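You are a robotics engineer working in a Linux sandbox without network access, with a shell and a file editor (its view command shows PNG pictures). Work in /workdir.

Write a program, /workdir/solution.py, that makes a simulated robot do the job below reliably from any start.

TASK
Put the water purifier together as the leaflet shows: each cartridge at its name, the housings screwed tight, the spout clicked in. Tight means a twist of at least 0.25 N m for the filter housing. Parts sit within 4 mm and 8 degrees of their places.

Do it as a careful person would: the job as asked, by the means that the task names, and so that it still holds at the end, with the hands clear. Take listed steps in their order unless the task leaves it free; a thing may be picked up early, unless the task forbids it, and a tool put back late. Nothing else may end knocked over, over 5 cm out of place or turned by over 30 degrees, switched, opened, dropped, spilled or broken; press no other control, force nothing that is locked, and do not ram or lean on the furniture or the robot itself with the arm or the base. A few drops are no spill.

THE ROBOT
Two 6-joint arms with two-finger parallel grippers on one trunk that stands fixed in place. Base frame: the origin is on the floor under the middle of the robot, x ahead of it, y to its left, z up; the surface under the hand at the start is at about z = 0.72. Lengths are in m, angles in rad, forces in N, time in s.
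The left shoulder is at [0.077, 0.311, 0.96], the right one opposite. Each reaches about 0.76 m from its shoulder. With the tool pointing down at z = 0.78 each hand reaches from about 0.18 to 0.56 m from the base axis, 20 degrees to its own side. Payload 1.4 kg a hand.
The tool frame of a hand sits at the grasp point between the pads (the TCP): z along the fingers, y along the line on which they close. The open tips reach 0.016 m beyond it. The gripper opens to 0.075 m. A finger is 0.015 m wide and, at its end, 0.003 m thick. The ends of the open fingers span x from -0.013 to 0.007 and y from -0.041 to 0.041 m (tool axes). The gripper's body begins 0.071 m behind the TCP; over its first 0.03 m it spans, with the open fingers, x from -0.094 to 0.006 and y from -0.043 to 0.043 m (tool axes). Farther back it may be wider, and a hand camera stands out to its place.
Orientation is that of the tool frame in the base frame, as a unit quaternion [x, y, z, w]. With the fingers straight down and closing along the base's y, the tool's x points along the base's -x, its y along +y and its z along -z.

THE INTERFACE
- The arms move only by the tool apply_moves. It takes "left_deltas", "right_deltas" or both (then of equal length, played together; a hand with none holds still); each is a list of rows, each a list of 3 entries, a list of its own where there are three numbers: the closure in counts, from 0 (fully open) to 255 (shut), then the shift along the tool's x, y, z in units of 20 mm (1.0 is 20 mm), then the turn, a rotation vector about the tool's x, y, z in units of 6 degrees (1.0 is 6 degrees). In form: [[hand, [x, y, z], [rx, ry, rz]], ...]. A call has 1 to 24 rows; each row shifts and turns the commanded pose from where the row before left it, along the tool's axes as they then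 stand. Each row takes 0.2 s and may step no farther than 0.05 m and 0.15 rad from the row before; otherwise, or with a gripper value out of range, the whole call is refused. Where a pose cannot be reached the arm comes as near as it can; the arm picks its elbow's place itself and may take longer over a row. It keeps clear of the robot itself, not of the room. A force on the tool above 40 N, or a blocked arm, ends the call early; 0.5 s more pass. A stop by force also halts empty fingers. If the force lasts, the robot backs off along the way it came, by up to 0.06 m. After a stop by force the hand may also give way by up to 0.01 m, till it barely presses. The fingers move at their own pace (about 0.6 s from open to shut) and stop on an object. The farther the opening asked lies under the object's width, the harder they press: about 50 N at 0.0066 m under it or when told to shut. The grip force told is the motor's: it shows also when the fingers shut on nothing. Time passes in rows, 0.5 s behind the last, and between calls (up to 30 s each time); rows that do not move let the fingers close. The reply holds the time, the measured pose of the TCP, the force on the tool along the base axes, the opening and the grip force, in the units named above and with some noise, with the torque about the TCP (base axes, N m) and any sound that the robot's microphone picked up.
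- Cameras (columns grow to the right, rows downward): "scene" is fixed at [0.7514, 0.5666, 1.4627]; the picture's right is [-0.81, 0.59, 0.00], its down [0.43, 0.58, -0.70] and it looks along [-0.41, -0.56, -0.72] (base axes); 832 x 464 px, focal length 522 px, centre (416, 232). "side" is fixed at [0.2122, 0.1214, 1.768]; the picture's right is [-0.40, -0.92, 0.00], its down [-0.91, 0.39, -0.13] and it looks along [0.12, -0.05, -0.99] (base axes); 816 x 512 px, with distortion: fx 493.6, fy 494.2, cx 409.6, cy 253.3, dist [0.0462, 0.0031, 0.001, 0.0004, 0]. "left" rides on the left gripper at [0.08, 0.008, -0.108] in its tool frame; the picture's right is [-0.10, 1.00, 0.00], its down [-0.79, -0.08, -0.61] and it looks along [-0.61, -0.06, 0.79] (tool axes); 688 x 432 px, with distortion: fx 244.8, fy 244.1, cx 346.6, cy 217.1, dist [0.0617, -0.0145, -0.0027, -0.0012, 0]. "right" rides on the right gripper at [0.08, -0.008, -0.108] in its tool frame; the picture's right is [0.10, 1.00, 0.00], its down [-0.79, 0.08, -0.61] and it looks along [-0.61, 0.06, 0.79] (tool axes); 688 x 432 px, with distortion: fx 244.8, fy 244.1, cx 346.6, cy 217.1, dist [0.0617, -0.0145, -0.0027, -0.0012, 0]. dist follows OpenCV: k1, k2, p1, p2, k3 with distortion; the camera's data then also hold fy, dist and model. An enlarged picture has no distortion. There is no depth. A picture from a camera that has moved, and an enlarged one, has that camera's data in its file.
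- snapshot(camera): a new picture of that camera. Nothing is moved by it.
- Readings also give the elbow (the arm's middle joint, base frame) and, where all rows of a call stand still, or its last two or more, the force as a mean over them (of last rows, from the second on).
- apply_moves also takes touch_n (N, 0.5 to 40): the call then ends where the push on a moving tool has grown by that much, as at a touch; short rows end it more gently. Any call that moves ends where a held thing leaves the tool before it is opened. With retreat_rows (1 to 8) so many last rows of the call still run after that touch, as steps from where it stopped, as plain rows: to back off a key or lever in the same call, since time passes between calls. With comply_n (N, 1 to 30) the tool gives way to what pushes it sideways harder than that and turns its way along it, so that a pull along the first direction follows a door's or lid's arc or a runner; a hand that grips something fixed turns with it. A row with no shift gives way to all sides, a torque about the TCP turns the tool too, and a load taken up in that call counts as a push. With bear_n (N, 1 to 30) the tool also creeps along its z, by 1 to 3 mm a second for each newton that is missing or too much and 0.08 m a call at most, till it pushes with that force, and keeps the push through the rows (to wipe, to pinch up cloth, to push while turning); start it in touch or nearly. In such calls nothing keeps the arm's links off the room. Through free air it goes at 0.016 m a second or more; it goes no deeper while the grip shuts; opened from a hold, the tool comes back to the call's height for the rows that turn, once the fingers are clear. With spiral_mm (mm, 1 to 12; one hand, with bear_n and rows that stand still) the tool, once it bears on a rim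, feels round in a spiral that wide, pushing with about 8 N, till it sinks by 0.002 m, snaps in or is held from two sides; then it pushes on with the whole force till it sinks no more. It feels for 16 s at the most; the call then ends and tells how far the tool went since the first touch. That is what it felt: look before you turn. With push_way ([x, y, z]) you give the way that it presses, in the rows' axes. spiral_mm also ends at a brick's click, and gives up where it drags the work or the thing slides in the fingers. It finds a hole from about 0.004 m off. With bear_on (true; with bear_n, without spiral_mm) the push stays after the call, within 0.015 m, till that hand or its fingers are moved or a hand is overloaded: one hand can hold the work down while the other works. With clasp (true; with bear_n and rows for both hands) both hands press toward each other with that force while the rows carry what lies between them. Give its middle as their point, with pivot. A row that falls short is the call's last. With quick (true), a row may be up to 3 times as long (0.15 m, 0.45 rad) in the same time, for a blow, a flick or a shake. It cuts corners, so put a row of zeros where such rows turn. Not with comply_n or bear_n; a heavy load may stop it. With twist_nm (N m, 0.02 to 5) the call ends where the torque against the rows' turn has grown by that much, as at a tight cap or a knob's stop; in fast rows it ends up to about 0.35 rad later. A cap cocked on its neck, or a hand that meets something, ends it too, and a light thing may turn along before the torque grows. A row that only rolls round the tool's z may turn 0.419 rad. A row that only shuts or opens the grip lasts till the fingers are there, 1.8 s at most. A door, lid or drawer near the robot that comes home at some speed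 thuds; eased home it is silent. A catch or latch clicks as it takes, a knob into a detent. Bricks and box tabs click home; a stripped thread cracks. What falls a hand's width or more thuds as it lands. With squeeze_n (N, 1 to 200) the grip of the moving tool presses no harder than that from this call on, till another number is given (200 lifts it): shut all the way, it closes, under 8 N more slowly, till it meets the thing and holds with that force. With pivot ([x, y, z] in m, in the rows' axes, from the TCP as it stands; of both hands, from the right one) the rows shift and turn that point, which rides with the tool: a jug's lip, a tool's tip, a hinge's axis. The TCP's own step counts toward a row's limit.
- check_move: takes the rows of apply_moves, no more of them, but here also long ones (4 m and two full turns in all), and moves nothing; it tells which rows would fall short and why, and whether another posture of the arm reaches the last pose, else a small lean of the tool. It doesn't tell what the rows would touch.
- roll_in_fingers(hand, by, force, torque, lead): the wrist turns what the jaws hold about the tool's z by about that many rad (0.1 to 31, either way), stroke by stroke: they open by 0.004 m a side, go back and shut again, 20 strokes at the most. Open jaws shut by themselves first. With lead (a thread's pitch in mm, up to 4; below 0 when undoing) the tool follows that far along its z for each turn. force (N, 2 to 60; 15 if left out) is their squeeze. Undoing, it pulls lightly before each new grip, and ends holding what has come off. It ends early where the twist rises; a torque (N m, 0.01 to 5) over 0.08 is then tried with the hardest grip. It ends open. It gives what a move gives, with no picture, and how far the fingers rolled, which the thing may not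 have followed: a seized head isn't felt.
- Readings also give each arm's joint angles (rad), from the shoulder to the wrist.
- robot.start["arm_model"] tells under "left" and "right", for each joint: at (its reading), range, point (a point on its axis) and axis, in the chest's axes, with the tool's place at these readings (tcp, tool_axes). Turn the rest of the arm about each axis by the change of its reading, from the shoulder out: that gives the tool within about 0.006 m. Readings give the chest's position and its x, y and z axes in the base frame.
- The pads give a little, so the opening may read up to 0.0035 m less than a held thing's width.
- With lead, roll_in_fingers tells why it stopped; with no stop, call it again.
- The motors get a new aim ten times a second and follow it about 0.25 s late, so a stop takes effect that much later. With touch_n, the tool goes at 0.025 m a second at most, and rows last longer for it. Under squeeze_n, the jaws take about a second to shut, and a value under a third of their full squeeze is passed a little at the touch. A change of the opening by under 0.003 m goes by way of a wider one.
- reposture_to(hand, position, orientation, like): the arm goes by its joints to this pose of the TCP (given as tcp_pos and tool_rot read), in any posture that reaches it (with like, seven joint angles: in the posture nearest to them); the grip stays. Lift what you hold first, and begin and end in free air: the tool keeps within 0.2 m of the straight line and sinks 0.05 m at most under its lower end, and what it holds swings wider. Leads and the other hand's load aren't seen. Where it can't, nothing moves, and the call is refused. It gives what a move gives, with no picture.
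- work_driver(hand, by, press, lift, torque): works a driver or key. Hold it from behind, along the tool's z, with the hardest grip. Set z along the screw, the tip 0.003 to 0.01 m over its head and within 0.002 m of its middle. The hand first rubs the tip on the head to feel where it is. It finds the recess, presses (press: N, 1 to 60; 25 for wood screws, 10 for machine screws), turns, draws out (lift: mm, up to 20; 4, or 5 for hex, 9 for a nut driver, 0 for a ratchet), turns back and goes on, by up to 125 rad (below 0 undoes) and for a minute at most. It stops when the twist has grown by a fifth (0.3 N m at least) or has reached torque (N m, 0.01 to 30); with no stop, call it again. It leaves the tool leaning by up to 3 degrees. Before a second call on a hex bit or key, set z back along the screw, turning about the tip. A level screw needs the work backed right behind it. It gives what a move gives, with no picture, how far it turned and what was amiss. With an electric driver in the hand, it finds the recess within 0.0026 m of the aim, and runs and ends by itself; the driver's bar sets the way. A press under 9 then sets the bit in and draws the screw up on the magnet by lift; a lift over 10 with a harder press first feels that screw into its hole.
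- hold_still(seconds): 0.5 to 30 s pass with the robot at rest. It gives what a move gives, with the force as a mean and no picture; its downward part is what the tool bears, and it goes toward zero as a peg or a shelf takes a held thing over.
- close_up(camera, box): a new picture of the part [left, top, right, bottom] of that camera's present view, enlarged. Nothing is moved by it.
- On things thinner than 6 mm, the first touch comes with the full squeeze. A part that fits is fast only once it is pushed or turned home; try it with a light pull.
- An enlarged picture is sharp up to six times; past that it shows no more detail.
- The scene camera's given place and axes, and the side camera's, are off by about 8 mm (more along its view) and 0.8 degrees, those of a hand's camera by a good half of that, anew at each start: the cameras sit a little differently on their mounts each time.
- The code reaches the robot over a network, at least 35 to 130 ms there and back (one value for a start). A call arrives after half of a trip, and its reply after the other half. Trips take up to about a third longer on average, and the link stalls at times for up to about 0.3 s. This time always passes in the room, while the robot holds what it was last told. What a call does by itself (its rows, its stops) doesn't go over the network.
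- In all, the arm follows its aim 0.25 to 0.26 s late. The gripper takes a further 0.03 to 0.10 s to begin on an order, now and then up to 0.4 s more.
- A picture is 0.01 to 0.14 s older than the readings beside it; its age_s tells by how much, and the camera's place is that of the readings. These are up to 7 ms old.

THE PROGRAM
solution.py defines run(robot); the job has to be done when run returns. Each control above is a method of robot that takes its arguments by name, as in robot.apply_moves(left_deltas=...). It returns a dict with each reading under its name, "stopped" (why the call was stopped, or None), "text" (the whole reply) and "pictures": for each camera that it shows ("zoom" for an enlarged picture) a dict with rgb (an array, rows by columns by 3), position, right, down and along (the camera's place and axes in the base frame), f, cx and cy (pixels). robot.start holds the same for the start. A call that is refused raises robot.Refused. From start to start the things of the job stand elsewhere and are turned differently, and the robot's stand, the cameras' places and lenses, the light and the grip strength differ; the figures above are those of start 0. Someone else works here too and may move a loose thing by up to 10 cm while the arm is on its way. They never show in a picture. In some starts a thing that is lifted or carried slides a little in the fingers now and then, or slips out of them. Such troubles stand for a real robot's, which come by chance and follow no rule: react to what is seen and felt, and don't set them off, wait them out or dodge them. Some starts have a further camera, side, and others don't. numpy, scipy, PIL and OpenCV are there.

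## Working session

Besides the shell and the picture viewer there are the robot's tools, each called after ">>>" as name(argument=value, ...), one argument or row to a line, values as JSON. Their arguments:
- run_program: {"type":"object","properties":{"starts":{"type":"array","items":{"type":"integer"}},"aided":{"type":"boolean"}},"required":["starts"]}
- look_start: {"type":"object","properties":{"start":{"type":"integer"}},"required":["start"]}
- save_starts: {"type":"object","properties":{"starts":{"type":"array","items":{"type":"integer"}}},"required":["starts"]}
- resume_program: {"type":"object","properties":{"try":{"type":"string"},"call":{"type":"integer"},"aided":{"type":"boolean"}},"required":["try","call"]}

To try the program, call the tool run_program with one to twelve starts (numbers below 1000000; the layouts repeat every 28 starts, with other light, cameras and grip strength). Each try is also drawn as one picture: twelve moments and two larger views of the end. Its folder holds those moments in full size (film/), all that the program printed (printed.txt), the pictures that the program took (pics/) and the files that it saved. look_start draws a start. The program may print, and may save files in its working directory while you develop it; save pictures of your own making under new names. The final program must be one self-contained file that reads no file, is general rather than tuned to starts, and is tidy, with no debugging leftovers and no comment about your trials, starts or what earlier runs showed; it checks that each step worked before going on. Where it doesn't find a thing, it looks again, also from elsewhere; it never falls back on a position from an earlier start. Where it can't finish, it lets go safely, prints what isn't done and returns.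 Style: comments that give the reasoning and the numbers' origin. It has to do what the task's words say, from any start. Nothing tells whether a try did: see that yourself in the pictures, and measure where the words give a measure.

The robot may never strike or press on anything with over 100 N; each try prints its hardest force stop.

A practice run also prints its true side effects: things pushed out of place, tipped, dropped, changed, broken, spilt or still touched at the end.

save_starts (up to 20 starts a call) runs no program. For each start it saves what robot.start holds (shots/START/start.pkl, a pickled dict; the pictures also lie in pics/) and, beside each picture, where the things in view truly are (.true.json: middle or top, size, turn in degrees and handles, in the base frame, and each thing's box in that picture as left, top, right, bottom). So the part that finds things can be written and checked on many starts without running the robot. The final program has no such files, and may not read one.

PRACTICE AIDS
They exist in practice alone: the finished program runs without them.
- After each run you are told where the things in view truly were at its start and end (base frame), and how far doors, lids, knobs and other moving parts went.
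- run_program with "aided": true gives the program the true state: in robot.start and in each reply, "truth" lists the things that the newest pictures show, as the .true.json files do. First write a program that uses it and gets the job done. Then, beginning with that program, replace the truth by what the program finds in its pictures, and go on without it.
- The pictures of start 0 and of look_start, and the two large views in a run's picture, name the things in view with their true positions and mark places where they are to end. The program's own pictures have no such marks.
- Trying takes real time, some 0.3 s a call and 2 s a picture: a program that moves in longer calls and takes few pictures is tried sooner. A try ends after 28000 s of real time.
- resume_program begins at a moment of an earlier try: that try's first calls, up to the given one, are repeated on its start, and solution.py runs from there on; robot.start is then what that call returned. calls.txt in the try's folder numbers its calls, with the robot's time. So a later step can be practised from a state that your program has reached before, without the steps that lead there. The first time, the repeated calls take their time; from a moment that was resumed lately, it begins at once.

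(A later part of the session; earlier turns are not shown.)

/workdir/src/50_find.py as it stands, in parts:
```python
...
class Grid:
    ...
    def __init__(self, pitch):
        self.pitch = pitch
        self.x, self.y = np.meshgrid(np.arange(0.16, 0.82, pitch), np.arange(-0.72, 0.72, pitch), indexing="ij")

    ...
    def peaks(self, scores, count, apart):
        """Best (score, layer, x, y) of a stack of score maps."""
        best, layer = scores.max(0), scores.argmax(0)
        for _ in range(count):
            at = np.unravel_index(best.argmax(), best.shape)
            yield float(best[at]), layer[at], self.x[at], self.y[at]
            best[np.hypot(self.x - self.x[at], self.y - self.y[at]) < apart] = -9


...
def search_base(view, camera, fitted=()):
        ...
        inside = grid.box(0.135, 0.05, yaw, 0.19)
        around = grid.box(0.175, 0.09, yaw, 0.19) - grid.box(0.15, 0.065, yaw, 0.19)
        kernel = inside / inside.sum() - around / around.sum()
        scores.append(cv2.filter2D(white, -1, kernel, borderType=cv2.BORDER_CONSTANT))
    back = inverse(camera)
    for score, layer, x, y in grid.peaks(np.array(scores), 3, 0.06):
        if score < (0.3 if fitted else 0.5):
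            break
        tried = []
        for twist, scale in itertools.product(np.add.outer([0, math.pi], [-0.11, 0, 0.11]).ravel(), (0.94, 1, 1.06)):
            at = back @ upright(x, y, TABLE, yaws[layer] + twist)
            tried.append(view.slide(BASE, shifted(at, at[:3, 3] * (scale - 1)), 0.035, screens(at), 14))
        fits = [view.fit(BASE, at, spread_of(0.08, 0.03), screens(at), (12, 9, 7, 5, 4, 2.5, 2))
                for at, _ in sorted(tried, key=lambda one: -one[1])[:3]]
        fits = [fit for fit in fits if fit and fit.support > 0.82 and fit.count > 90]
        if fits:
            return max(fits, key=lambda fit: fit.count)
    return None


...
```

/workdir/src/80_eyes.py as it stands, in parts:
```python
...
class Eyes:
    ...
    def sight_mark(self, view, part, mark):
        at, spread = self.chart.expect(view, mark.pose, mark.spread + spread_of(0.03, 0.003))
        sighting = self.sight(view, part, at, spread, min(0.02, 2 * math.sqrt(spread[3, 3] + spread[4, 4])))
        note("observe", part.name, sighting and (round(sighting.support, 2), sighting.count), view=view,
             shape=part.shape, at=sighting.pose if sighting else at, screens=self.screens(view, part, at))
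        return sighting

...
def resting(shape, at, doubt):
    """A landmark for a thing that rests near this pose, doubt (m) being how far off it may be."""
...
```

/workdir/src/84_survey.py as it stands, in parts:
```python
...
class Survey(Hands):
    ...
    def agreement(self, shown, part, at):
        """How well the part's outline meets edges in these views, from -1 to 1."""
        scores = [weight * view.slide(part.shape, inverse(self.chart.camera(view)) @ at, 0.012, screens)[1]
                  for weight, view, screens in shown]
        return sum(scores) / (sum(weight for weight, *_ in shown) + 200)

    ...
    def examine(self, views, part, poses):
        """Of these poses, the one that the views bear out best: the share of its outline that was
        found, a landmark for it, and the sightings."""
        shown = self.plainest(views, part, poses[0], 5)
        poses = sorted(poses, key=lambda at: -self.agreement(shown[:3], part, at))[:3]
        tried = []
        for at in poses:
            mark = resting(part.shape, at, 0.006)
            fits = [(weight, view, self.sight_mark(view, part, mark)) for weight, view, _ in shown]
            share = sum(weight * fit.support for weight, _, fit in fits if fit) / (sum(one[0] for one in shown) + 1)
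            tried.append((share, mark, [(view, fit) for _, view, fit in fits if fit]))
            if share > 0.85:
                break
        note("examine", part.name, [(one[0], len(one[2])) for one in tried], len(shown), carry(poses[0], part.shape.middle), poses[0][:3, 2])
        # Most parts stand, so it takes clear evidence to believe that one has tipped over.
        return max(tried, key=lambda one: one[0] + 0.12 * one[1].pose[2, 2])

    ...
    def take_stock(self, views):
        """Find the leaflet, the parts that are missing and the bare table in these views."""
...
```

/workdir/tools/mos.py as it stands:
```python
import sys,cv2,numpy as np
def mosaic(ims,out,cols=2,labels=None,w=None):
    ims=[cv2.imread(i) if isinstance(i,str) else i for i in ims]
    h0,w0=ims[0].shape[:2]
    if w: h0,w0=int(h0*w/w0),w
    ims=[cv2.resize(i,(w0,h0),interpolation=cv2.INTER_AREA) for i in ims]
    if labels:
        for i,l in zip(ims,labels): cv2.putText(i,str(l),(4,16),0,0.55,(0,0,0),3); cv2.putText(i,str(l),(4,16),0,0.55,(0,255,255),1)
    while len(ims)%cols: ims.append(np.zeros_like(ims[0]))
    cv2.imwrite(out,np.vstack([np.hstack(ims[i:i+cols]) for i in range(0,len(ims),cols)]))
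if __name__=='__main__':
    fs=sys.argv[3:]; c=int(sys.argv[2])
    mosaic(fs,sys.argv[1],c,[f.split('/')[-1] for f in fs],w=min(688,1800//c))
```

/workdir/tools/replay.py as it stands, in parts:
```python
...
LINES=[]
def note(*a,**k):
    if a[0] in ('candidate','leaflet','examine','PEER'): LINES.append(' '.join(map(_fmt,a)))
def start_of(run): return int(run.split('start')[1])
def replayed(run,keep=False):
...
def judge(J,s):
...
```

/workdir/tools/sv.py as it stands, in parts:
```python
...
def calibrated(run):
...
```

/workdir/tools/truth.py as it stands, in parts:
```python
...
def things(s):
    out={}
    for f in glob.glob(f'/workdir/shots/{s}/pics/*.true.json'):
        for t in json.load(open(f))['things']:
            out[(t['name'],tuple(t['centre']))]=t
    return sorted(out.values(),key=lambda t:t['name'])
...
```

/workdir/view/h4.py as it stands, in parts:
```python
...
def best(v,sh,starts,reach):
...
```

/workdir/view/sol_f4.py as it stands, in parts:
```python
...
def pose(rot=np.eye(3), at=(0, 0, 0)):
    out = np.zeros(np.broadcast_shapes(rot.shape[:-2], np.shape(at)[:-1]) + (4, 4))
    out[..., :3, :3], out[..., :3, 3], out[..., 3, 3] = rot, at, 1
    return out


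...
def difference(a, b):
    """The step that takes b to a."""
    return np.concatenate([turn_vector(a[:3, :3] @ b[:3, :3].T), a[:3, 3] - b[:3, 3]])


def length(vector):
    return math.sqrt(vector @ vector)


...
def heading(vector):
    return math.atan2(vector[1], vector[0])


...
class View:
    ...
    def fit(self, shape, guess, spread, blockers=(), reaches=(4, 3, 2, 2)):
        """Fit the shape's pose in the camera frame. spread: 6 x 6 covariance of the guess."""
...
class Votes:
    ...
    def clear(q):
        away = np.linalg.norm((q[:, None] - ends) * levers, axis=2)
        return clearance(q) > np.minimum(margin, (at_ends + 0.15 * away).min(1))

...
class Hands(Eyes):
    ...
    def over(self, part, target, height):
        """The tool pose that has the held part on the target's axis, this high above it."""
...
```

```bash
cd /workdir; cat tools/harness.py tools/mk.sh tools/replay.py tools/truth.py tools/sv.py view/f4.py exp/s2.py; ls runs | tail -40; ls shots | head -60; ls runs/025* | head -40
```

```text
# ---- development harness (not part of the final program)
import pickle as _pk, time as _tm, io as _io, os as _os
np.set_printoptions(precision=2,suppress=True,linewidth=200)
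def _strip(r):
    r=dict(r)
    if r.get('pictures'): r['pictures']={k:{a:b for a,b in c.items() if a!='rgb'} for k,c in r['pictures'].items()}
    return r
_REC=[None]; _NOTES=[]; _FITS=[]
class Rec:
    def __init__(s,robot,skip=0):
        s._r=robot; s.start=robot.start; s.Refused=robot.Refused; s.log=[None]*skip+[dict(n=skip,name='start',res=_strip(robot.start))]; s.t0=_tm.time(); _REC[0]=s
    def __getattr__(s,name):
        if name.startswith('_'): raise AttributeError(name)
        def f(**k):
            t=_tm.time()
            try: r=getattr(s._r,name)(**k)
            except s.Refused as e:
                s.log.append(dict(n=len(s.log),name=name,args=k,refused=str(e))); raise
            s.log.append(dict(n=len(s.log),name=name,args=k,res=_strip(r),wall=_tm.time()-t,t=t-s.t0))
            if r.get('stopped'): note('STOPPED',name,r['stopped'])
            if 'heard' in r.get('text','') or 'sound' in r.get('text',''): note('SOUND',[l for l in r['text'].split('\n') if 'heard' in l or 'sound' in l])
            return r
        return f
    def save(s):
        _pk.dump(s.log,open('log.pkl','wb')); _pk.dump(_FITS,open('fits.pkl','wb')); note('wall',round(_tm.time()-s.t0),'robot',round(sum(l.get('wall',0) for l in s.log if l)))
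        open('notes.txt','w').write('\n'.join(_NOTES)+'\n')
def _fmt(a):
    if isinstance(a,(tuple,list)): return '('+' '.join(map(_fmt,a))+')'
    if isinstance(a,(float,np.floating)): return '%.4g'%a
    if isinstance(a,np.ndarray): return np.array2string(a,precision=3 if abs(a).max(initial=0)<1 else 1,suppress_small=True).replace('\n','')
    return str(a)
def note(*a,view=None,shape=None,at=None,screens=()):
    n=len(_REC[0].log)-1 if _REC[0] else 0
    _NOTES.append('%d '%n+' '.join(map(_fmt,a)))
    if not _REC[0]: print(_NOTES[-1])
    if view is not None and _REC[0]:
        if not hasattr(view,'dbg'): view.dbg=view.rgb[...,::-1].copy(); view.dbgn=n
        own,px,ac,st=view.outline(shape,at,screens); _FITS.append((n,_NOTES[-1],at))
        if len(px):
            off,ok=view.find_edges(px,ac,st,2); ok&=abs(off)<1.2
            for p,k in zip(px,ok): cv2.circle(view.dbg,tuple((p*8).round().astype(int).tolist()),8,(0,255,0) if k else (255,0,255),-1,cv2.LINE_AA,3)
        cv2.imwrite('fit_%04d.jpg'%view.dbgn,view.dbg)
def _named(): return {k:v for k,v in globals().items() if isinstance(v,type) and v.__module__==Rec.__module__ or isinstance(v,(Lathe,Base,Grip))}|{'C'+k:v for k,v in CARTRIDGES.items()}
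def checkpoint(job,name):
    names={id(v):k for k,v in _named().items()}; link=job.link
    class P(_pk.Pickler):
        def persistent_id(s,o):
            if o is link: return 'LINK'
            if isinstance(o,np.ndarray) and o.size>50000: return 'NONE'
            return names.get(id(o))
    n=len(_REC[0].log)-1
    with open('ck_%s.pkl'%name,'wb') as f: P(f).dump((job,n))
    note('CHECKPOINT',name,n)
def restore(path,robot):
    link=Link(robot); named=_named()|{'LINK':link,'NONE':None}
    class U(_pk.Unpickler):
        def persistent_load(s,k): return named[k]
    job,n=U(open(path,'rb')).load(); link.robot=Rec(robot,n) if hasattr(robot,'apply_moves') else robot
    return job
#!/bin/sh
cd /workdir; cat src/*.py tools/harness.py exp/common.py exp/$1.py > solution.py; python3 -m py_compile solution.py
"offline survey on the recorded pictures of a run; aimed looks are served from the recorded ones"
exec(open('/workdir/tools/off.py').read())
import time,resource
LINES=[]
def note(*a,**k):
    if a[0] in ('candidate','leaflet','examine','PEER'): LINES.append(' '.join(map(_fmt,a)))
def start_of(run): return int(run.split('start')[1])
def replayed(run,keep=False):
    Zs=zooms(run); ns=sorted(Zs); wide=[n for n in ns if Zs[n][0]['args']['box'][2]-Zs[n][0]['args']['box'][0]>600]; near=[n for n in ns if n not in wide]
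    st=pickle.load(open('/workdir/shots/0/start.pkl','rb')); st=dict(st); st.update({k:v for k,v in getlog(run)[0]['res'].items() if k!='pictures'})
    for h in SIDE: st['pictures'][h].update(getlog(run)[0]['res']['pictures'][h])
    class S(Survey):
        def park(s,arm): pass
        def get(s,n):
            v=oldview(run,n,s if s.chart.fingers else None); v.arm=s.arms[v.arm.side<0]; v.n=n
            if keep: v.forget=lambda:None; s.kept.append(v)
            return v
        def tour(s):
            k=s.tours%(len(wide)//12); s.tours+=1
            if s.tours>1: note('PEER','tour')
            return [s.get(n) for n in wide[12*k:12*k+12]]
        def peer(s,part,at,earlier):
            best=(0,wide[0])
            for n in near:
                if n in [getattr(v,'n') for v in earlier]: continue
                v=s.get(n); u=v.pixels(carry(inverse(s.chart.camera(v))@at,part.shape.balls()[:,:3])); sc=v.shows(u).mean()**3*v.f
                if keep: s.kept.pop()
                best=max(best,(sc,n))
            note('PEER',best); return s.get(best[1])
    J=S(Link(types.SimpleNamespace(start=st,log=[]))); J.kept=[]; J.survey(); return J
def judge(J,s):
    T=things(s%28); out=[]
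    b=[t for t in T if 'base' in t['name']][0]; G=J.base.mark.pose@inverse(upright(*b['centre'][:2],TABLE,np.radians(b['yaw'])))
    for p in J.parts:
        if not p.mark: out.append(p.name[:4]+':MISSING'); continue
        at=inverse(G)@p.mark.pose; sp=p is J.spout; c=carry(at,p.shape.middle if not sp else [0,-.0235,.1])
        t=min([t for t in T if p.name in t['name'] and 'board' not in t['name']],key=lambda t:length(c-t['centre']))
        d=(c-t['centre'])*1e3; dt=np.degrees(np.arccos(min(1,at[2,2])))-t['tilt']
        w=length(d)>15 or abs(dt)>10
        out.append('%s:%d/%d/%d%s'%(p.name[:4],length(d[:2]),d[2],dt,'!!' if w else '')+(' yaw%d'%np.degrees(wrapped(heading(at[:3,0])-np.radians(t['yaw']))) if sp else ''))
    return ' '.join(out)
import json,glob,pickle,numpy as np
def things(s):
    out={}
    for f in glob.glob(f'/workdir/shots/{s}/pics/*.true.json'):
        for t in json.load(open(f))['things']:
            out[(t['name'],tuple(t['centre']))]=t
    return sorted(out.values(),key=lambda t:t['name'])
def start(s): return pickle.load(open(f'/workdir/shots/{s}/start.pkl','rb'))
exec(open('/workdir/tools/off.py').read())
import copy
def survey_views(run):
    L=getlog(run); E=[l for l in L if l and l['name']=='close_up' and 'res' in l][:10]
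    fs=sorted(glob.glob(f'/workdir/runs/{run}/pics/*_zoom.png'),key=lambda f:int(f.split('/')[-1].split('_')[0]))[:10]; V=[]
    for e,f in zip(E,fs):
        c=dict(e['cam']) if 'cam' in e else dict(e['res']['pictures']['zoom']); c['rgb']=cv2.imread(f)[...,::-1].copy()
        st=next(l['res'] for l in L[L.index(e)::-1] if l and 'time_s' in l.get('res',{}))
        v=View(FakeArm(st,e['args']['camera']),c); v.hide_hand(inverse(v.mount),.007); V.append(v)
    return V
def start_of(run): return int(run.split('start')[1])
def calibrated(run):
    f=f'/workdir/view/sv_{run}.pkl'; V=survey_views(run)
    st=pickle.load(open('/workdir/shots/0/start.pkl','rb')); J=Survey(Link(types.SimpleNamespace(start=st,log=[]))); M=J.chart
    if not os.path.exists(f):
        Fs={}
        for side in (1,-1):
            own=[v for v in V if v.arm.side==side]; v=own[0]; m=copy.copy(v); m.image=np.mean([u.image for u in own],0); m.blurs={}
            F=Fingers(v.opening); s=m.fit(F,m.slide(F,inverse(v.mount),.012)[0],spread_of(.005,.008)); Fs[side]=vars(s)
            for u in own: u.hide_hand(s.pose,.0015)
        S=[search_base(v,M.camera(v)) for v in V]
        pickle.dump((Fs,[s and vars(s) for s in S]),open(f,'wb'))
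    Fs,S=pickle.load(open(f,'rb')); mk=lambda d:Sighting(d['pose'],d['root'],d['offset'],d['support'],d['count'])
    for side in (1,-1):
        own=[v for v in V if v.arm.side==side]; s=mk(Fs[side]); M.fingers[side]=(own[0],s)
        for u in own: u.hide_hand(s.pose,.0015)
    for v,s in zip(V,S):
        if s:
            s=mk(s)
            if J.base.mark is None: J.base.mark=resting(BASE,M.camera(v)@s.pose,1)
            M.add(v,J.base.mark,s)
    M.solve(3); T=things(start_of(run)%28)
    b=[t for t in T if 'base' in t['name']][0]; G=J.base.mark.pose@inverse(upright(*b['centre'][:2],TABLE,np.radians(b['yaw'])))
    return J,V,G,T
LEAF={0:(.736,.088,-96),4:(.761,-.197,-94),6:(.738,.095,-90),7:(.656,-.012,-84),8:(.735,.106,-93),10:(.694,-.04,-94),11:(.64,-.083,-84)}
exec(open('/workdir/tools/replay.py').read())
for run in sys.argv[1:]:
    t0=time.process_time(); LINES.clear(); J=replayed(run)
    print(run,'%.0fs'%(time.process_time()-t0),resource.getrusage(0).ru_maxrss//1024,'MB',judge(J,start_of(run)),'peers',sum('PEER' in l for l in LINES))
    open(f'/workdir/view/f3_{run}.txt','w').write('\n'.join(LINES)+'\n')
def run(robot):
    robot=Rec(robot); J=Survey(Link(robot))
    try:
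        J.survey()
        for p in [J.base]+J.parts:
            if p.mark: note('FOUND',p.name,carry(p.mark.pose,p.shape.middle),p.mark.pose[:3,2],heading(p.mark.pose[:3,0]))
        print('missing',[p.name for p in J.missing()])
        checkpoint(J,'survey'); np.save('bare.npy',J.bare)
    finally: robot.save()
012_start7
013_start1
013_start4
014_start0
015_start10
016_start10
017_start10
018_start10
019_start0
019_start10
019_start11
019_start6
019_start7
019_start8
020_start0
021_start0
021_start11
021_start6
021_start8
022_start6
023_start0
023_start11
023_start6
023_start7
024_start0
024_start11
024_start6
024_start7
025_start29
025_start30
025_start31
025_start32
025_start34
025_start35
025_start36
025_start37
025_start38
025_start39
025_start40
025_start41
0
1
10
11
12
13
2
28
29
3
30
31
32
33
34
35
36
37
38
39
4
40
41
5
6
7
8
9
runs/025_start29:
fit_0018.jpg
pics
printed.txt
solution.py

runs/025_start30:
bare.npy
calls.txt
ck_survey.pkl
film
film.png
fit_0018.jpg
fit_0020.jpg
fit_0022.jpg
fit_0024.jpg
fit_0027.jpg
fit_0029.jpg
fit_0032.jpg
fit_0034.jpg
fit_0037.jpg
fit_0040.jpg
fit_0043.jpg
fit_0062.jpg
fit_0064.jpg
fit_0067.jpg
fit_0069.jpg
fit_0072.jpg
fit_0091.jpg
fit_0093.jpg
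fit_0096.jpg
fit_0099.jpg
fit_0101.jpg
fit_0103.jpg
fits.pkl
log.pkl
notes.txt
pics
printed.txt
solution.py
```

View /workdir/start0/pics/000_scene.png

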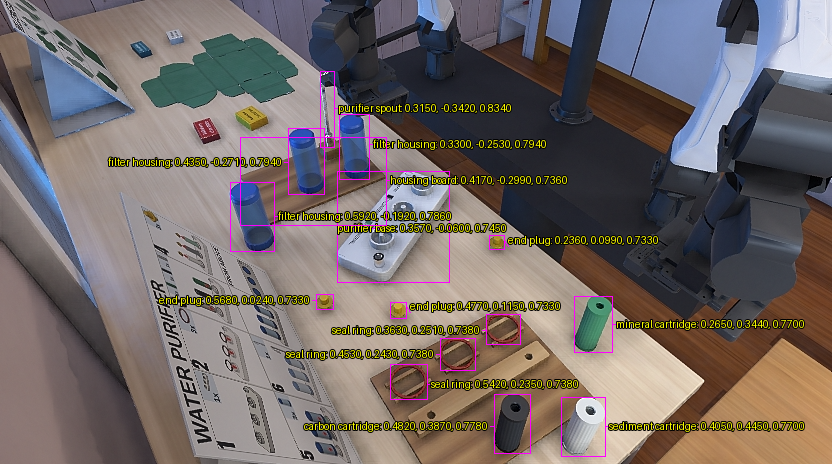

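```bash
cd /workdir; cat tools/off.py; python3 -c "
import sys; sys.path.insert(0,'tools')
from truth import *
for s in (2,8):
  print('==',s)
  for t in things(s): print({k:v for k,v in t.items() if k in ('name','centre','yaw','tilt','foot_top_z','size')})
"
```

```text
import sys,glob,pickle,os,numpy as np,cv2,types,importlib.util
sys.path.insert(0,'/workdir/tools')
from mos import mosaic
from truth import things
_src=''.join(open(f).read() for f in sorted(glob.glob('/workdir/src/*.py')))+open('/workdir/tools/harness.py').read()+open('/workdir/exp/common.py').read()
_f='/workdir/view/sol_%s.py'%os.path.basename(sys.argv[0]).replace('.py','').replace('-','x'); open(_f,'w').write(_src); exec(compile(_src,_f,'exec'),globals())
def getlog(run): return pickle.load(open(f'/workdir/runs/{run}/log.pkl','rb'))
def state_at(run,n):
    return next(l['res'] for l in getlog(run)[n::-1] if l and 'time_s' in l.get('res',{}))
def offline(run,name):
    r=types.SimpleNamespace(start=None,log=[]); J=restore(f'/workdir/runs/{run}/ck_{name}.pkl',r)
    n=int([l for l in open(f'/workdir/runs/{run}/notes.txt') if 'CHECKPOINT '+name+' ' in l][0].split()[0]); J.link.readings=state_at(run,n); return J
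def zooms(run):
    "call number -> picture dict"
    L=getlog(run); E=[l for l in L if l and l['name']=='close_up' and 'res' in l]
    fs=sorted(glob.glob(f'/workdir/runs/{run}/pics/*_zoom.png'),key=lambda f:int(f.split('/')[-1].split('_')[0]))[-len(E):]
    return {e['n']:(e,f) for e,f in zip(E,fs)}
class FakeArm:
    def __init__(s,st,h): s.side=SIDE[h]; s.name=h; s.link=s; s.readings=st
    reading=Arm.reading; q=Arm.q; opening=Arm.opening
def oldview(run,n,J=None,_c={}):
    if run not in _c: _c[run]=zooms(run),getlog(run)
    e,f=_c[run][0][n]; c=dict(e['res']['pictures']['zoom']); c['rgb']=cv2.imread(f)[...,::-1].copy()
    st=next(l['res'] for l in _c[run][1][n::-1] if l and 'time_s' in l.get('res',{}))
    v=View(FakeArm(st,e['args']['camera']),c); v.hide_hand(inverse(J.chart.on_hand(v) if J else v.mount),.0015 if J else .007); return v
def draw(v,items,sc=1):
    im=cv2.resize(v.rgb[...,::-1].copy(),None,fx=sc,fy=sc,interpolation=cv2.INTER_CUBIC).copy()
    for shape,at,*bl in items:
        own,px,ac,st=v.outline(shape,at,bl[0] if bl else ())
        if len(px)==0: continue
        off,ok=v.find_edges(px,ac,st,2); ok&=abs(off)<1.2
        for p,k in zip((px+.5)*sc-.5,ok): cv2.circle(im,tuple((p*8).round().astype(int).tolist()),8,(0,255,0) if k else (255,0,255),-1,cv2.LINE_AA,3)
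    return im
def crop(v,items,at,r,size=400):
    u=v.pixels(at); k=r*v.f/at[2]; sc=int(np.clip(round(size/2/k),1,6)); im=draw(v,items,sc)
    return cv2.resize(cv2.getRectSubPix(im,(int(2*k*sc),)*2,tuple(map(float,(u+.5)*sc))),(size,size),interpolation=cv2.INTER_AREA)
== 2
{'name': 'carbon cartridge', 'centre': [0.53, 0.41, 0.737], 'size': [0.035, 0.035, 0.1], 'yaw': 89.0, 'tilt': 90, 'foot_top_z': [0.72, 0.755]}
{'name': 'corner post', 'centre': [0.355, 0.695, 0.793], 'size': [0.014, 0.014, 0.127], 'yaw': -90.0, 'tilt': 0, 'foot_top_z': [0.73, 0.857]}
{'name': 'end plug', 'centre': [0.616, 0.066, 0.733], 'size': [0.028, 0.028, 0.027], 'yaw': -156.0, 'tilt': 0, 'foot_top_z': [0.72, 0.747]}
{'name': 'end plug', 'centre': [0.585, -0.037, 0.733], 'size': [0.028, 0.028, 0.027], 'yaw': 176.0, 'tilt': 0, 'foot_top_z': [0.72, 0.747]}
{'name': 'end plug', 'centre': [0.357, 0.25, 0.733], 'size': [0.028, 0.028, 0.027], 'yaw': -67.0, 'tilt': 0, 'foot_top_z': [0.72, 0.747]}
{'name': 'filter housing', 'centre': [0.353, -0.241, 0.786], 'size': [0.054, 0.054, 0.132], 'yaw': -175.0, 'tilt': 0, 'foot_top_z': [0.72, 0.852]}
{'name': 'filter housing', 'centre': [0.456, -0.163, 0.786], 'size': [0.054, 0.054, 0.132], 'yaw': 38.0, 'tilt': 0, 'foot_top_z': [0.72, 0.852]}
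{'name': 'filter housing', 'centre': [0.612, -0.398, 0.794], 'size': [0.054, 0.054, 0.132], 'yaw': 23.0, 'tilt': 0, 'foot_top_z': [0.728, 0.86]}
{'name': 'mineral cartridge', 'centre': [0.316, 0.308, 0.77], 'size': [0.035, 0.035, 0.1], 'yaw': -180.0, 'tilt': 0, 'foot_top_z': [0.72, 0.82]}
{'name': 'post cap', 'centre': [0.355, 0.632, 0.737], 'size': [0.02, 0.02, 0.019], 'yaw': -90.0, 'tilt': 0, 'foot_top_z': [0.728, 0.747]}
{'name': 'purifier base', 'centre': [0.397, 0.007, 0.745], 'size': [0.28, 0.11, 0.05], 'yaw': 171.0, 'tilt': 0, 'foot_top_z': [0.72, 0.77]}
{'name': 'purifier spout', 'centre': [0.387, -0.46, 0.834], 'size': [0.018, 0.069, 0.201], 'yaw': -106.0, 'tilt': 1, 'foot_top_z': [0.733, 0.936]}
{'name': 'seal ring', 'centre': [0.416, 0.167, 0.738], 'size': [0.055, 0.055, 0.005], 'yaw': -87.0, 'tilt': 0, 'foot_top_z': [0.736, 0.741]}
{'name': 'seal ring', 'centre': [0.506, 0.172, 0.738], 'size': [0.055, 0.055, 0.005], 'yaw': -87.0, 'tilt': 0, 'foot_top_z': [0.736, 0.741]}
{'name': 'seal ring', 'centre': [0.596, 0.177, 0.738], 'size': [0.055, 0.055, 0.005], 'yaw': -87.0, 'tilt': 0, 'foot_top_z': [0.736, 0.741]}
{'name': 'sediment cartridge', 'centre': [0.431, 0.314, 0.778], 'size': [0.035, 0.035, 0.1], 'yaw': 100.0, 'tilt': 0, 'foot_top_z': [0.728, 0.828]}
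== 8
{'name': 'carbon cartridge', 'centre': [0.388, 0.404, 0.778], 'size': [0.035, 0.035, 0.1], 'yaw': 56.0, 'tilt': 0, 'foot_top_z': [0.728, 0.828]}
{'name': 'cartridge board', 'centre': [0.411, 0.368, 0.731], 'size': [0.21, 0.27, 0.022], 'yaw': -91.0, 'tilt': 0, 'foot_top_z': [0.72, 0.742]}
{'name': 'end plug', 'centre': [0.283, 0.034, 0.733], 'size': [0.028, 0.028, 0.027], 'yaw': -169.0, 'tilt': 0, 'foot_top_z': [0.72, 0.747]}
{'name': 'end plug', 'centre': [0.59, 0.073, 0.733], 'size': [0.028, 0.028, 0.027], 'yaw': 121.0, 'tilt': 0, 'foot_top_z': [0.72, 0.747]}
{'name': 'end plug', 'centre': [0.483, 0.526, 0.733], 'size': [0.028, 0.028, 0.027], 'yaw': -83.0, 'tilt': 0, 'foot_top_z': [0.72, 0.747]}
{'name': 'filter housing', 'centre': [0.342, -0.249, 0.794], 'size': [0.054, 0.054, 0.132], 'yaw': -171.0, 'tilt': 0, 'foot_top_z': [0.728, 0.86]}
{'name': 'filter housing', 'centre': [0.484, -0.125, 0.747], 'size': [0.054, 0.054, 0.132], 'yaw': 176.0, 'tilt': 91, 'foot_top_z': [0.708, 0.785]}
{'name': 'filter housing', 'centre': [0.546, -0.107, 0.747], 'size': [0.054, 0.054, 0.132], 'yaw': -8.0, 'tilt': 91, 'foot_top_z': [0.714, 0.779]}
{'name': 'housing board', 'centre': [0.45, -0.281, 0.736], 'size': [0.18, 0.27, 0.032], 'yaw': -95.0, 'tilt': 0, 'foot_top_z': [0.72, 0.752]}
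{'name': 'mineral cartridge', 'centre': [0.328, 0.409, 0.778], 'size': [0.035, 0.035, 0.1], 'yaw': 8.0, 'tilt': 0, 'foot_top_z': [0.728, 0.828]}
{'name': 'purifier base', 'centre': [0.405, 0.089, 0.745], 'size': [0.28, 0.11, 0.05], 'yaw': -84.0, 'tilt': 0, 'foot_top_z': [0.72, 0.77]}
{'name': 'purifier spout', 'centre': [0.348, -0.322, 0.834], 'size': [0.018, 0.069, 0.201], 'yaw': -95.0, 'tilt': 1, 'foot_top_z': [0.733, 0.936]}
{'name': 'seal ring', 'centre': [0.321, 0.305, 0.738], 'size': [0.055, 0.055, 0.005], 'yaw': -91.0, 'tilt': 0, 'foot_top_z': [0.736, 0.741]}
{'name': 'seal ring', 'centre': [0.411, 0.304, 0.738], 'size': [0.055, 0.055, 0.005], 'yaw': -91.0, 'tilt': 0, 'foot_top_z': [0.736, 0.741]}
{'name': 'seal ring', 'centre': [0.501, 0.304, 0.738], 'size': [0.055, 0.055, 0.005], 'yaw': -91.0, 'tilt': 0, 'foot_top_z': [0.736, 0.741]}
{'name': 'sediment cartridge', 'centre': [0.375, 0.503, 0.77], 'size': [0.035, 0.035, 0.1], 'yaw': 87.0, 'tilt': 0, 'foot_top_z': [0.72, 0.82]}
```

```bash
cd /workdir; export OMP_NUM_THREADS=1; cat view/f3.py; ls runs | grep -E "^011"; python3 - <<'E'
import sys; sys.path.insert(0,'tools')
from truth import *
import numpy as np
for s in range(14):
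  T=things(s); b=[t for t in T if 'base' in t['name']][0]; y=np.radians(b['yaw']); R=np.array([[np.cos(y),-np.sin(y)],[np.sin(y),np.cos(y)]])
  P=[np.array(b['centre'][:2])+R@p for p in ((-.098,.008),(-.014,.008),(.07,.008),(.1219,.032))]
  print(s,b['centre'][:2],b['yaw'],' | '.join('(%.2f %.2f) L%.2f R%.2f'%(*p,np.hypot(*(p-[.06,.3])),np.hypot(*(p-[.06,-.3]))) for p in P))
E
```

```text
exec(open('/workdir/tools/sv.py').read())
import time
_p=print; LINES=[]
def note(*a,**k):
    if a[0] in ('candidate','leaflet','examine','PEER'): LINES.append(' '.join(map(_fmt,a)))
def _peer(s,part,at,e): note("PEER"); return copy.copy(V[0])
Survey.peer=_peer
for run in sys.argv[1:]:
    J,V,G,T=calibrated(run); t0=time.time(); LINES.clear(); J.take_stock(V); out=[]
    b=[t for t in T if 'base' in t['name']][0]; G=J.base.mark.pose@inverse(upright(*b['centre'][:2],TABLE,np.radians(b['yaw']))); bad=False
    for p in J.parts:
        if not p.mark: out.append(p.name[:4]+':MISSING'); bad=True; continue
        at=inverse(G)@p.mark.pose; c=carry(at,p.shape.middle if p.shape is not SPOUT else [0,-.0255,.1])
        t=min([t for t in T if p.name in t['name'] and 'board' not in t['name']],key=lambda t:length(c-t['centre']))
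        d=(c-t['centre'])*1e3; dt=np.degrees(np.arccos(at[2,2]))-t['tilt']
        w=length(d)>15 or abs(dt)>10; bad|=w
        out.append('%s:%d/%d/%d%s'%(p.name[:4],length(d[:2]),d[2],dt,'!!' if w else '')+(' yaw%d'%np.degrees(wrapped(heading(at[:3,0])-np.radians(t['yaw']))) if p.shape is SPOUT else ''))
    print(run,'%.0fs'%(time.time()-t0),' '.join(out))
    open(f'/workdir/view/f3_{run}.txt','w').write('\n'.join(LINES)+'\n')
    cv2.imwrite(f'/workdir/view/bare_{run}.png',cv2.applyColorMap(np.clip(J.bare*5000,0,255).astype(np.uint8)[::-1,::-1],cv2.COLORMAP_JET))
011_start0
011_start1
011_start10
011_start11
011_start2
011_start3
011_start4
011_start5
011_start6
011_start7
011_start8
011_start9
0 [0.357, -0.06] 26.0 (0.27 -0.10) L0.45 R0.29 | (0.34 -0.06) L0.46 R0.37 | (0.42 -0.02) L0.48 R0.45 | (0.45 0.02) L0.48 R0.51
1 [0.313, -0.122] 1.0 (0.21 -0.12) L0.44 R0.24 | (0.30 -0.11) L0.48 R0.30 | (0.38 -0.11) L0.52 R0.37 | (0.43 -0.09) L0.54 R0.43
2 [0.397, 0.007] 171.0 (0.49 -0.02) L0.54 R0.52 | (0.41 -0.00) L0.46 R0.46 | (0.33 0.01) L0.39 R0.41 | (0.27 -0.01) L0.37 R0.36
3 [0.469, 0.001] 171.0 (0.56 -0.02) L0.60 R0.58 | (0.48 -0.01) L0.52 R0.51 | (0.40 0.00) L0.45 R0.46 | (0.34 -0.01) L0.42 R0.40
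4 [0.45, -0.127] -91.0 (0.46 -0.03) L0.52 R0.48 | (0.46 -0.11) L0.57 R0.44 | (0.46 -0.20) L0.64 R0.41 | (0.48 -0.25) L0.69 R0.42
5 [0.414, 0.045] 143.0 (0.49 -0.02) L0.53 R0.51 | (0.42 0.03) L0.45 R0.49 | (0.35 0.08) L0.37 R0.48 | (0.30 0.09) L0.32 R0.46
6 [0.468, 0.067] -90.0 (0.48 0.17) L0.44 R0.62 | (0.48 0.08) L0.47 R0.56 | (0.48 -0.00) L0.51 R0.51 | (0.50 -0.05) L0.57 R0.50
7 [0.405, -0.059] -93.0 (0.42 0.04) L0.44 R0.49 | (0.41 -0.05) L0.49 R0.44 | (0.41 -0.13) L0.55 R0.39 | (0.43 -0.18) L0.61 R0.39
8 [0.405, 0.089] -84.0 (0.40 0.19) L0.36 R0.60 | (0.41 0.10) L0.40 R0.54 | (0.42 0.02) L0.46 R0.48 | (0.45 -0.03) L0.51 R0.47
9 [0.483, -0.071] 172.0 (0.58 -0.09) L0.65 R0.56 | (0.50 -0.08) L0.58 R0.49 | (0.41 -0.07) L0.51 R0.42 | (0.36 -0.09) L0.49 R0.37
10 [0.379, 0.083] -34.0 (0.30 0.14) L0.29 R0.51 | (0.37 0.10) L0.37 R0.51 | (0.44 0.05) L0.46 R0.52 | (0.50 0.04) L0.51 R0.56
11 [0.417, -0.14] -103.0 (0.45 -0.05) L0.52 R0.46 | (0.43 -0.13) L0.56 R0.41 | (0.41 -0.21) L0.62 R0.36 | (0.42 -0.27) L0.67 R0.36
12 [0.52, -0.121] -98.0 (0.54 -0.03) L0.58 R0.55 | (0.53 -0.11) L0.62 R0.51 | (0.52 -0.19) L0.67 R0.47 | (0.53 -0.25) L0.72 R0.48
13 [0.394, -0.016] 93.0 (0.39 -0.11) L0.53 R0.38 | (0.39 -0.03) L0.46 R0.42 | (0.38 0.05) L0.41 R0.48 | (0.36 0.10) L0.35 R0.50
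```

```bash
cd /workdir; export OMP_NUM_THREADS=1; python3 - <<'E'
import sys; sys.path.insert(0,'tools')
from truth import *
for s in range(14):
  print(s,[(t['name'].split()[-1][:4],t['tilt'],t['centre']) for t in things(s) if t['tilt']>5 and any(k in t['name'] for k in ('plug','cartridge','housing','ring','spout'))])
E
python3 - <<'E'
import re
p='/workdir/src/84_survey.py'; s=open(p).read()
old=s[s.index("        poses = sorted(poses, key=lambda at: -self.agreement(shown[:3], part, at))[:3]"):s.index("        note(\"examine\"")]
new='''        tried = []
        # Most parts stand, so it takes clear evidence to believe that one has tipped over.
        for at in sorted(poses, key=lambda at: -self.agreement(shown[:3], part, at) - 0.15 * (at[2, 2] > 0.9)):
            if len(tried) < 4 and all(length(difference(at, mark.pose)[:3]) > 0.5 for _, mark, _ in tried):
                mark = resting(part.shape, at, 0.006)
                fits = [(weight, view, self.sight_mark(view, part, mark)) for weight, view, _ in shown]
                share = sum(weight * fit.support for weight, _, fit in fits if fit) / (sum(one[0] for one in shown) + 1)
                tried.append((share, mark, [(view, fit) for _, view, fit in fits if fit]))
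'''
s=s.replace(old,new)
s=s.replace('''        # Most parts stand, so it takes clear evidence to believe that one has tipped over.
        return max(tried, key=lambda one: one[0] + 0.12 * one[1].pose[2, 2])''','''        return max(tried, key=lambda one: one[0] + 0.08 * (one[1].pose[2, 2] > 0.9))''')
s=s.replace('''[(one[0], len(one[2])) for one in tried]''','''[(one[0], len(one[2]), round(math.degrees(math.acos(min(1, one[1].pose[2, 2])))), round(math.degrees(heading(one[1].pose[:3, 0])))) for one in tried]''')
open(p,'w').write(s)
p='/workdir/src/50_find.py'; s=open(p).read()
s=s.replace("np.arange(0.16, 0.82, pitch), np.arange(-0.72, 0.72, pitch)","np.arange(0.16, 0.82, pitch), np.arange(-0.72, 0.72, pitch)")
s=s.replace('''        best, layer = scores.max(0), scores.argmax(0)
''','''        best, layer = scores.max(0), scores.argmax(0)
        # Near the border a part of the pattern lies off the grid.
        best[(abs(self.y) > 0.67) | (self.x < 0.18)] = -9
''')
open(p,'w').write(s)
E
cat > view/f5.py <<'E'
"survey replay on all recorded layouts; caches what the planner needs"
exec(open('/workdir/tools/replay.py').read())
_sv=open('/workdir/tools/sv.py').read().split('\n',1)[1]; exec(_sv)
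def cache(J,s):
    pickle.dump(dict(base=J.base.mark.pose,parts=[p.mark and p.mark.pose for p in J.parts],fixtures=J.fixtures,bare=J.bare,errors=J.chart.errors),open(f'/workdir/view/lay_{s}.pkl','wb'))
for run in sys.argv[1:]:
    t0=time.process_time(); LINES.clear()
    if run.startswith('011'):
        J,V,G,T=calibrated(run)
        def _peer(part,at,e): note("PEER"); return copy.copy(V[0])
        J.peer=_peer; J.take_stock(V)
    else: J=replayed(run)
    print(run,'%.0fs'%(time.process_time()-t0),judge(J,start_of(run)),'peers',sum('PEER' in l for l in LINES),flush=True); cache(J,start_of(run))
    open(f'/workdir/view/f3_{run}.txt','w').write('\n'.join(LINES)+'\n')
E
(python3 view/f5.py 011_start{0,1,2,3,4,5} 025_start30 025_start35 > view/f5a.txt 2>&1 &) ; cp view/f5.py view/f6.py; python3 view/f6.py 011_start{6,7,8,9,10,11} 025_start38 025_start40; sleep 20; cat view/f5a.txt
```

```text
0 []
1 [('hous', 91, [0.68, -0.405, 0.746]), ('cart', 90, [0.316, 0.35, 0.737])]
2 [('cart', 90, [0.53, 0.41, 0.737])]
3 [('hous', 91, [0.593, -0.129, 0.747])]
4 [('plug', 57, [0.538, 0.263, 0.733]), ('hous', 91, [0.344, -0.315, 0.747])]
5 []
6 []
7 [('plug', 49, [0.208, 0.014, 0.732]), ('cart', 90, [0.221, 0.074, 0.738])]
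8 [('hous', 91, [0.484, -0.125, 0.747]), ('hous', 91, [0.546, -0.107, 0.747])]
9 []
10 [('hous', 91, [0.276, -0.076, 0.746]), ('hous', 91, [0.57, -0.13, 0.746]), ('cart', 90, [0.221, 0.421, 0.737])]
11 []
12 [('hous', 91, [0.364, -0.208, 0.746]), ('hous', 91, [0.654, -0.439, 0.747]), ('cart', 90, [0.531, 0.352, 0.738])]
13 [('hous', 91, [0.316, -0.222, 0.746])]
011_start6 27s seal:1/0/0 seal:1/2/0 seal:1/-1/0 sedi:3/1/0 carb:7/4/0 mine:3/0/0 end :4/3/1 end :0/-1/0 end :3/2/0 hous:3/2/0 hous:2/1/0 hous:3/0/0 spou:37/-12/0!! yaw90 peers 5
011_start7 22s seal:1/0/1 seal:1/1/0 seal:2/1/0 sedi:2/0/1 carb:2/-1/0 mine:1/1/0 end :0/1/0 end :0/1/0 end :1/0/0 hous:2/0/0 hous:2/0/0 hous:3/-1/0 spou:4/-4/0 yaw-1 peers 2
011_start8 24s seal:2/0/0 seal:2/1/0 seal:2/0/0 sedi:4/1/0 carb:3/0/1 mine:3/1/0 end :0/1/0 end :4/0/0 end :1/-1/0 hous:2/0/0 hous:1/-1/0 hous:1/-1/0 spou:5/-1/0 yaw0 peers 3
011_start9 26s seal:0/0/1 seal:0/0/0 seal:0/-1/0 sedi:0/-1/0 carb:0/-1/0 mine:0/-1/0 end :0/0/0 end :0/-1/1 end :MISSING hous:0/1/0 hous:0/-1/0 hous:2/-2/0 spou:2/-1/0 yaw0 peers 6
011_start10 35s seal:0/0/0 seal:0/0/0 seal:0/0/0 sedi:1/-1/0 carb:1/-1/0 mine:1/-1/3 end :0/0/0 end :0/-1/0 end :MISSING hous:0/1/0 hous:2/-1/0 hous:1/-1/0 spou:2/-1/0 yaw0 peers 7
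011_start11 27s seal:1/1/1 seal:2/3/1 seal:1/0/0 sedi:3/0/0 carb:2/-1/0 mine:3/2/0 end :1/2/0 end :2/2/0 end :1/-1/56!! hous:1/1/0 hous:2/0/0 hous:1/0/0 spou:2/1/0 yaw0 peers 5
025_start38 42s seal:0/0/0 seal:0/0/0 seal:0/0/0 sedi:1/0/0 carb:1/1/0 mine:1/1/0 end :0/0/0 end :1/0/0 end :1/0/0 hous:0/0/0 hous:1/0/0 hous:1/-1/0 spou:0/-4/0 yaw0 peers 2
025_start40 62s seal:2/3/1 seal:2/1/0 seal:2/3/0 sedi:2/0/3 carb:2/0/0 mine:2/3/0 end :3/3/0 end :2/2/50!! end :2/-1/0 hous:0/2/0 hous:1/-3/1 hous:1/0/0 spou:37/-2/0!! yaw90 peers 5
011_start0 23s seal:2/0/0 seal:1/0/0 seal:1/0/0 sedi:1/0/0 carb:1/0/0 mine:1/0/0 end :1/0/0 end :0/0/0 end :0/0/0 hous:0/0/0 hous:0/-1/0 hous:1/-1/0 spou:2/-2/0 yaw2 peers 1
011_start1 26s seal:0/0/0 seal:0/-1/0 seal:0/0/0 sedi:0/-1/0 carb:0/-2/0 mine:0/-1/0 end :0/0/0 end :0/-1/0 end :0/-1/0 hous:0/0/0 hous:0/0/0 hous:4/1/1 spou:1/1/0 yaw3 peers 3
011_start2 32s seal:1/0/0 seal:1/0/0 seal:2/0/0 sedi:2/0/0 carb:3/-1/0 mine:2/0/0 end :3/-2/59!! end :1/0/1 end :1/-1/0 hous:0/0/0 hous:1/0/0 hous:2/0/0 spou:317/-6/0!! yaw-73 peers 10
011_start3 21s seal:0/0/0 seal:0/-1/0 seal:0/0/0 sedi:1/0/0 carb:1/4/0 mine:1/-1/0 end :0/0/0 end :0/-2/170!! end :0/-1/0 hous:0/0/0 hous:0/0/0 hous:1/0/0 spou:0/0/0 yaw-1 peers 2
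011_start4 32s seal:0/1/0 seal:0/0/1 seal:0/0/1 sedi:0/0/0 carb:1/0/0 mine:0/2/0 end :0/1/0 end :0/-1/0 end :MISSING hous:0/1/0 hous:0/-1/0 hous:0/0/0 spou:3/0/0 yaw0 peers 4
011_start5 25s seal:1/0/0 seal:1/0/0 seal:1/-1/0 sedi:26/-38/89!! carb:5/4/0 mine:2/0/0 end :1/0/0 end :1/1/0 end :0/-1/0 hous:1/-1/0 hous:0/0/0 hous:0/0/0 spou:3/-2/0 yaw0 peers 3
025_start30 56s seal:2/-1/0 seal:1/0/0 seal:2/-1/0 sedi:2/0/0 carb:2/0/0 mine:2/1/0 end :2/0/0 end :1/-2/0 end :0/0/0 hous:0/0/0 hous:0/-1/0 hous:2/-1/0 spou:1/-2/0 yaw0 peers 9
025_start35 43s seal:1/1/0 seal:2/2/0 seal:1/0/0 sedi:2/1/0 carb:2/0/0 mine:1/1/0 end :1/1/0 end :2/-1/0 end :0/1/0 hous:2/0/0 hous:3/1/0 hous:3/-2/0 spou:6/0/0 yaw-4 peers 1
```

```bash
cd /workdir; grep -h "spout" view/f3_025_start40.txt view/f3_011_start6.txt view/f3_025_start38.txt; grep -h plug view/f3_025_start40.txt view/f3_011_start3.txt view/f3_011_start11.txt view/f3_011_start2.txt| cut -c1-220; grep sedi view/f3_011_start5.txt
```

```text
candidate spout (1.189 1.057 1.053 1.047)
examine spout ((0.7432 3 1 -120) (0.714 3 1 150) (0.6299 3 1 180) (0.7251 3 1 -15)) 3 [ 0.324 -0.443  0.853] [ 0.    -0.023  1.   ]
examine spout ((0.7457 4 1 -120) (0.7848 4 1 -30) (0.6659 4 1 60) (0.3306 3 1 15)) 4 [ 0.324 -0.443  0.853] [ 0.    -0.023  1.   ]
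candidate spout (1.249 0.9691 0.8888 0.8659)
examine spout ((0.7821 5 1 -75) (0.6223 5 1 -45) (0.7852 5 1 0) (0.6453 5 1 45)) 5 [ 0.4   -0.331  0.853] [ 0.    -0.023  1.   ]
examine spout ((0.7821 5 1 -75) (0.6223 5 1 -45) (0.7852 5 1 0) (0.6453 5 1 45)) 5 [ 0.4   -0.331  0.853] [ 0.    -0.023  1.   ]
candidate spout (1.062 0.8295 0.8219 0.8163)
examine spout ((0.7491 4 1 -105) (0.5021 3 1 -75) (0.5977 4 1 -135) (0.6558 4 1 165)) 4 [ 0.288 -0.315  0.853] [ 0.    -0.023  1.   ]
examine spout ((0.7795 5 1 -105) (0.2691 2 1 180) (0.3604 3 1 -75) (0.3781 3 1 -150)) 5 [ 0.288 -0.315  0.853] [ 0.    -0.023  1.   ]
candidate end plug (1.569 1.351 1.031)
examine end plug ((0.7934 4 0 0) (0.804 4 180 180) (0.7157 4 53 180) (0.6901 4 117 180)) 5 [0.388 0.296 0.738] [0. 0. 1.]
candidate end plug (1.351 1.031)
examine end plug ((0.63 4 53 180) (0.771 4 53 60) (0.615 4 117 180) (0.6356 4 117 -150)) 5 [ 0.364 -0.008  0.738] [0. 0. 1.]
candidate end plug (1.031)
examine end plug ((0.9997 5 0 0) (0.6936 4 180 180) (0.707 4 117 -120) (0.7074 4 117 -60)) 5 [0.62  0.148 0.738] [0. 0. 1.]
candidate end plug (1.669 1.665 1.348 0.9713)
examine end plug ((0.9997 5 0 0) (0.7276 4 53 150) (0.8175 4 180 180) (0.6709 4 53 0)) 5 [0.312 0.124 0.738] [0. 0. 1.]
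candidate end plug (1.665 1.348 0.9713 0.7165)
examine end plug ((0.5917 3 0 0) (0.9738 5 180 180) (0.6606 4 53 150) (0.8554 5 53 120)) 5 [0.308 0.284 0.738] [0. 0. 1.]
candidate end plug (1.348 0.9713 0.7165)
examine end plug ((0.9808 5 0 0) (0.7386 4 180 180) (0.8047 4 117 -120) (0.8532 5 117 60)) 5 [0.568 0.156 0.738] [0. 0. 1.]
candidate end plug (1.687 1.677 1.359)
examine end plug ((0.9998 5 0 0) (0.7159 4 180 180) (0.2988 2 53 180) (0.4345 3 53 0)) 5 [ 0.188 -0.024  0.738] [0. 0. 1.]
candidate end plug (1.677 1.359)
examine end plug ((0.9565 5 0 0) (0.8187 5 117 90) (0.784 4 180 180) (0.8501 5 53 120)) 5 [0.204 0.116 0.738] [0. 0. 1.]
candidate end plug (1.359)
examine end plug ((0.7443 4 53 -90) (0.6705 4 53 -60) (0.6642 4 117 -30) (0.5146 3 53 -30)) 5 [ 0.256 -0.116  0.738] [0. 0. 1.]
examine end plug ((0.7443 4 53 -90) (0.6705 4 53 -60) (0.6642 4 117 -30) (0.5146 3 53 -30)) 5 [ 0.256 -0.116  0.738] [0. 0. 1.]
candidate end plug (1.693 0.7521 0.6809)
examine end plug ((0.7422 4 0 0) (0.757 4 180 180) (0.8515 5 53 180) (0.8331 5 53 -150)) 5 [0.352 0.252 0.738] [0. 0. 1.]
candidate end plug (0.7521 0.6809)
examine end plug ((0.947 5 0 0) (0.6541 4 180 180) (0.6993 4 53 -60) (0.7158 4 117 90)) 5 [0.608 0.068 0.738] [0. 0. 1.]
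candidate end plug (0.6809)
examine end plug ((0.3457 2 117 -60) (0.6166 3 0 0) (0.5392 3 53 90) (0.5699 3 53 120)) 5 [ 0.576 -0.032  0.738] [0. 0. 1.]
examine end plug ((0.3457 2 117 -60) (0.6166 3 0 0) (0.5392 3 53 90) (0.5699 3 53 120)) 5 [ 0.576 -0.032  0.738] [0. 0. 1.]
examine end plug ((0.3457 2 117 -60) (0.6166 3 0 0) (0.5392 3 53 90) (0.5699 3 53 120)) 5 [ 0.576 -0.032  0.738] [0. 0. 1.]
candidate sediment cartridge (1.078 1.025 1.009 0.9536)
examine sediment cartridge ((0.278 1 90 90)) 3 [ 0.8   -0.08   0.742] [0.13  0.992 0.   ]
examine sediment cartridge ((0.278 1 90 90)) 3 [ 0.8   -0.08   0.742] [0.13  0.992 0.   ]
candidate sediment cartridge (1.025 1.009 0.9536 0.93)
examine sediment cartridge ((0.7148 1 90 15)) 1 [0.544 0.472 0.742] [0.991 0.131 0.   ]
examine sediment cartridge ((0.7154 2 90 15)) 2 [0.544 0.472 0.742] [0.991 0.131 0.   ]
```

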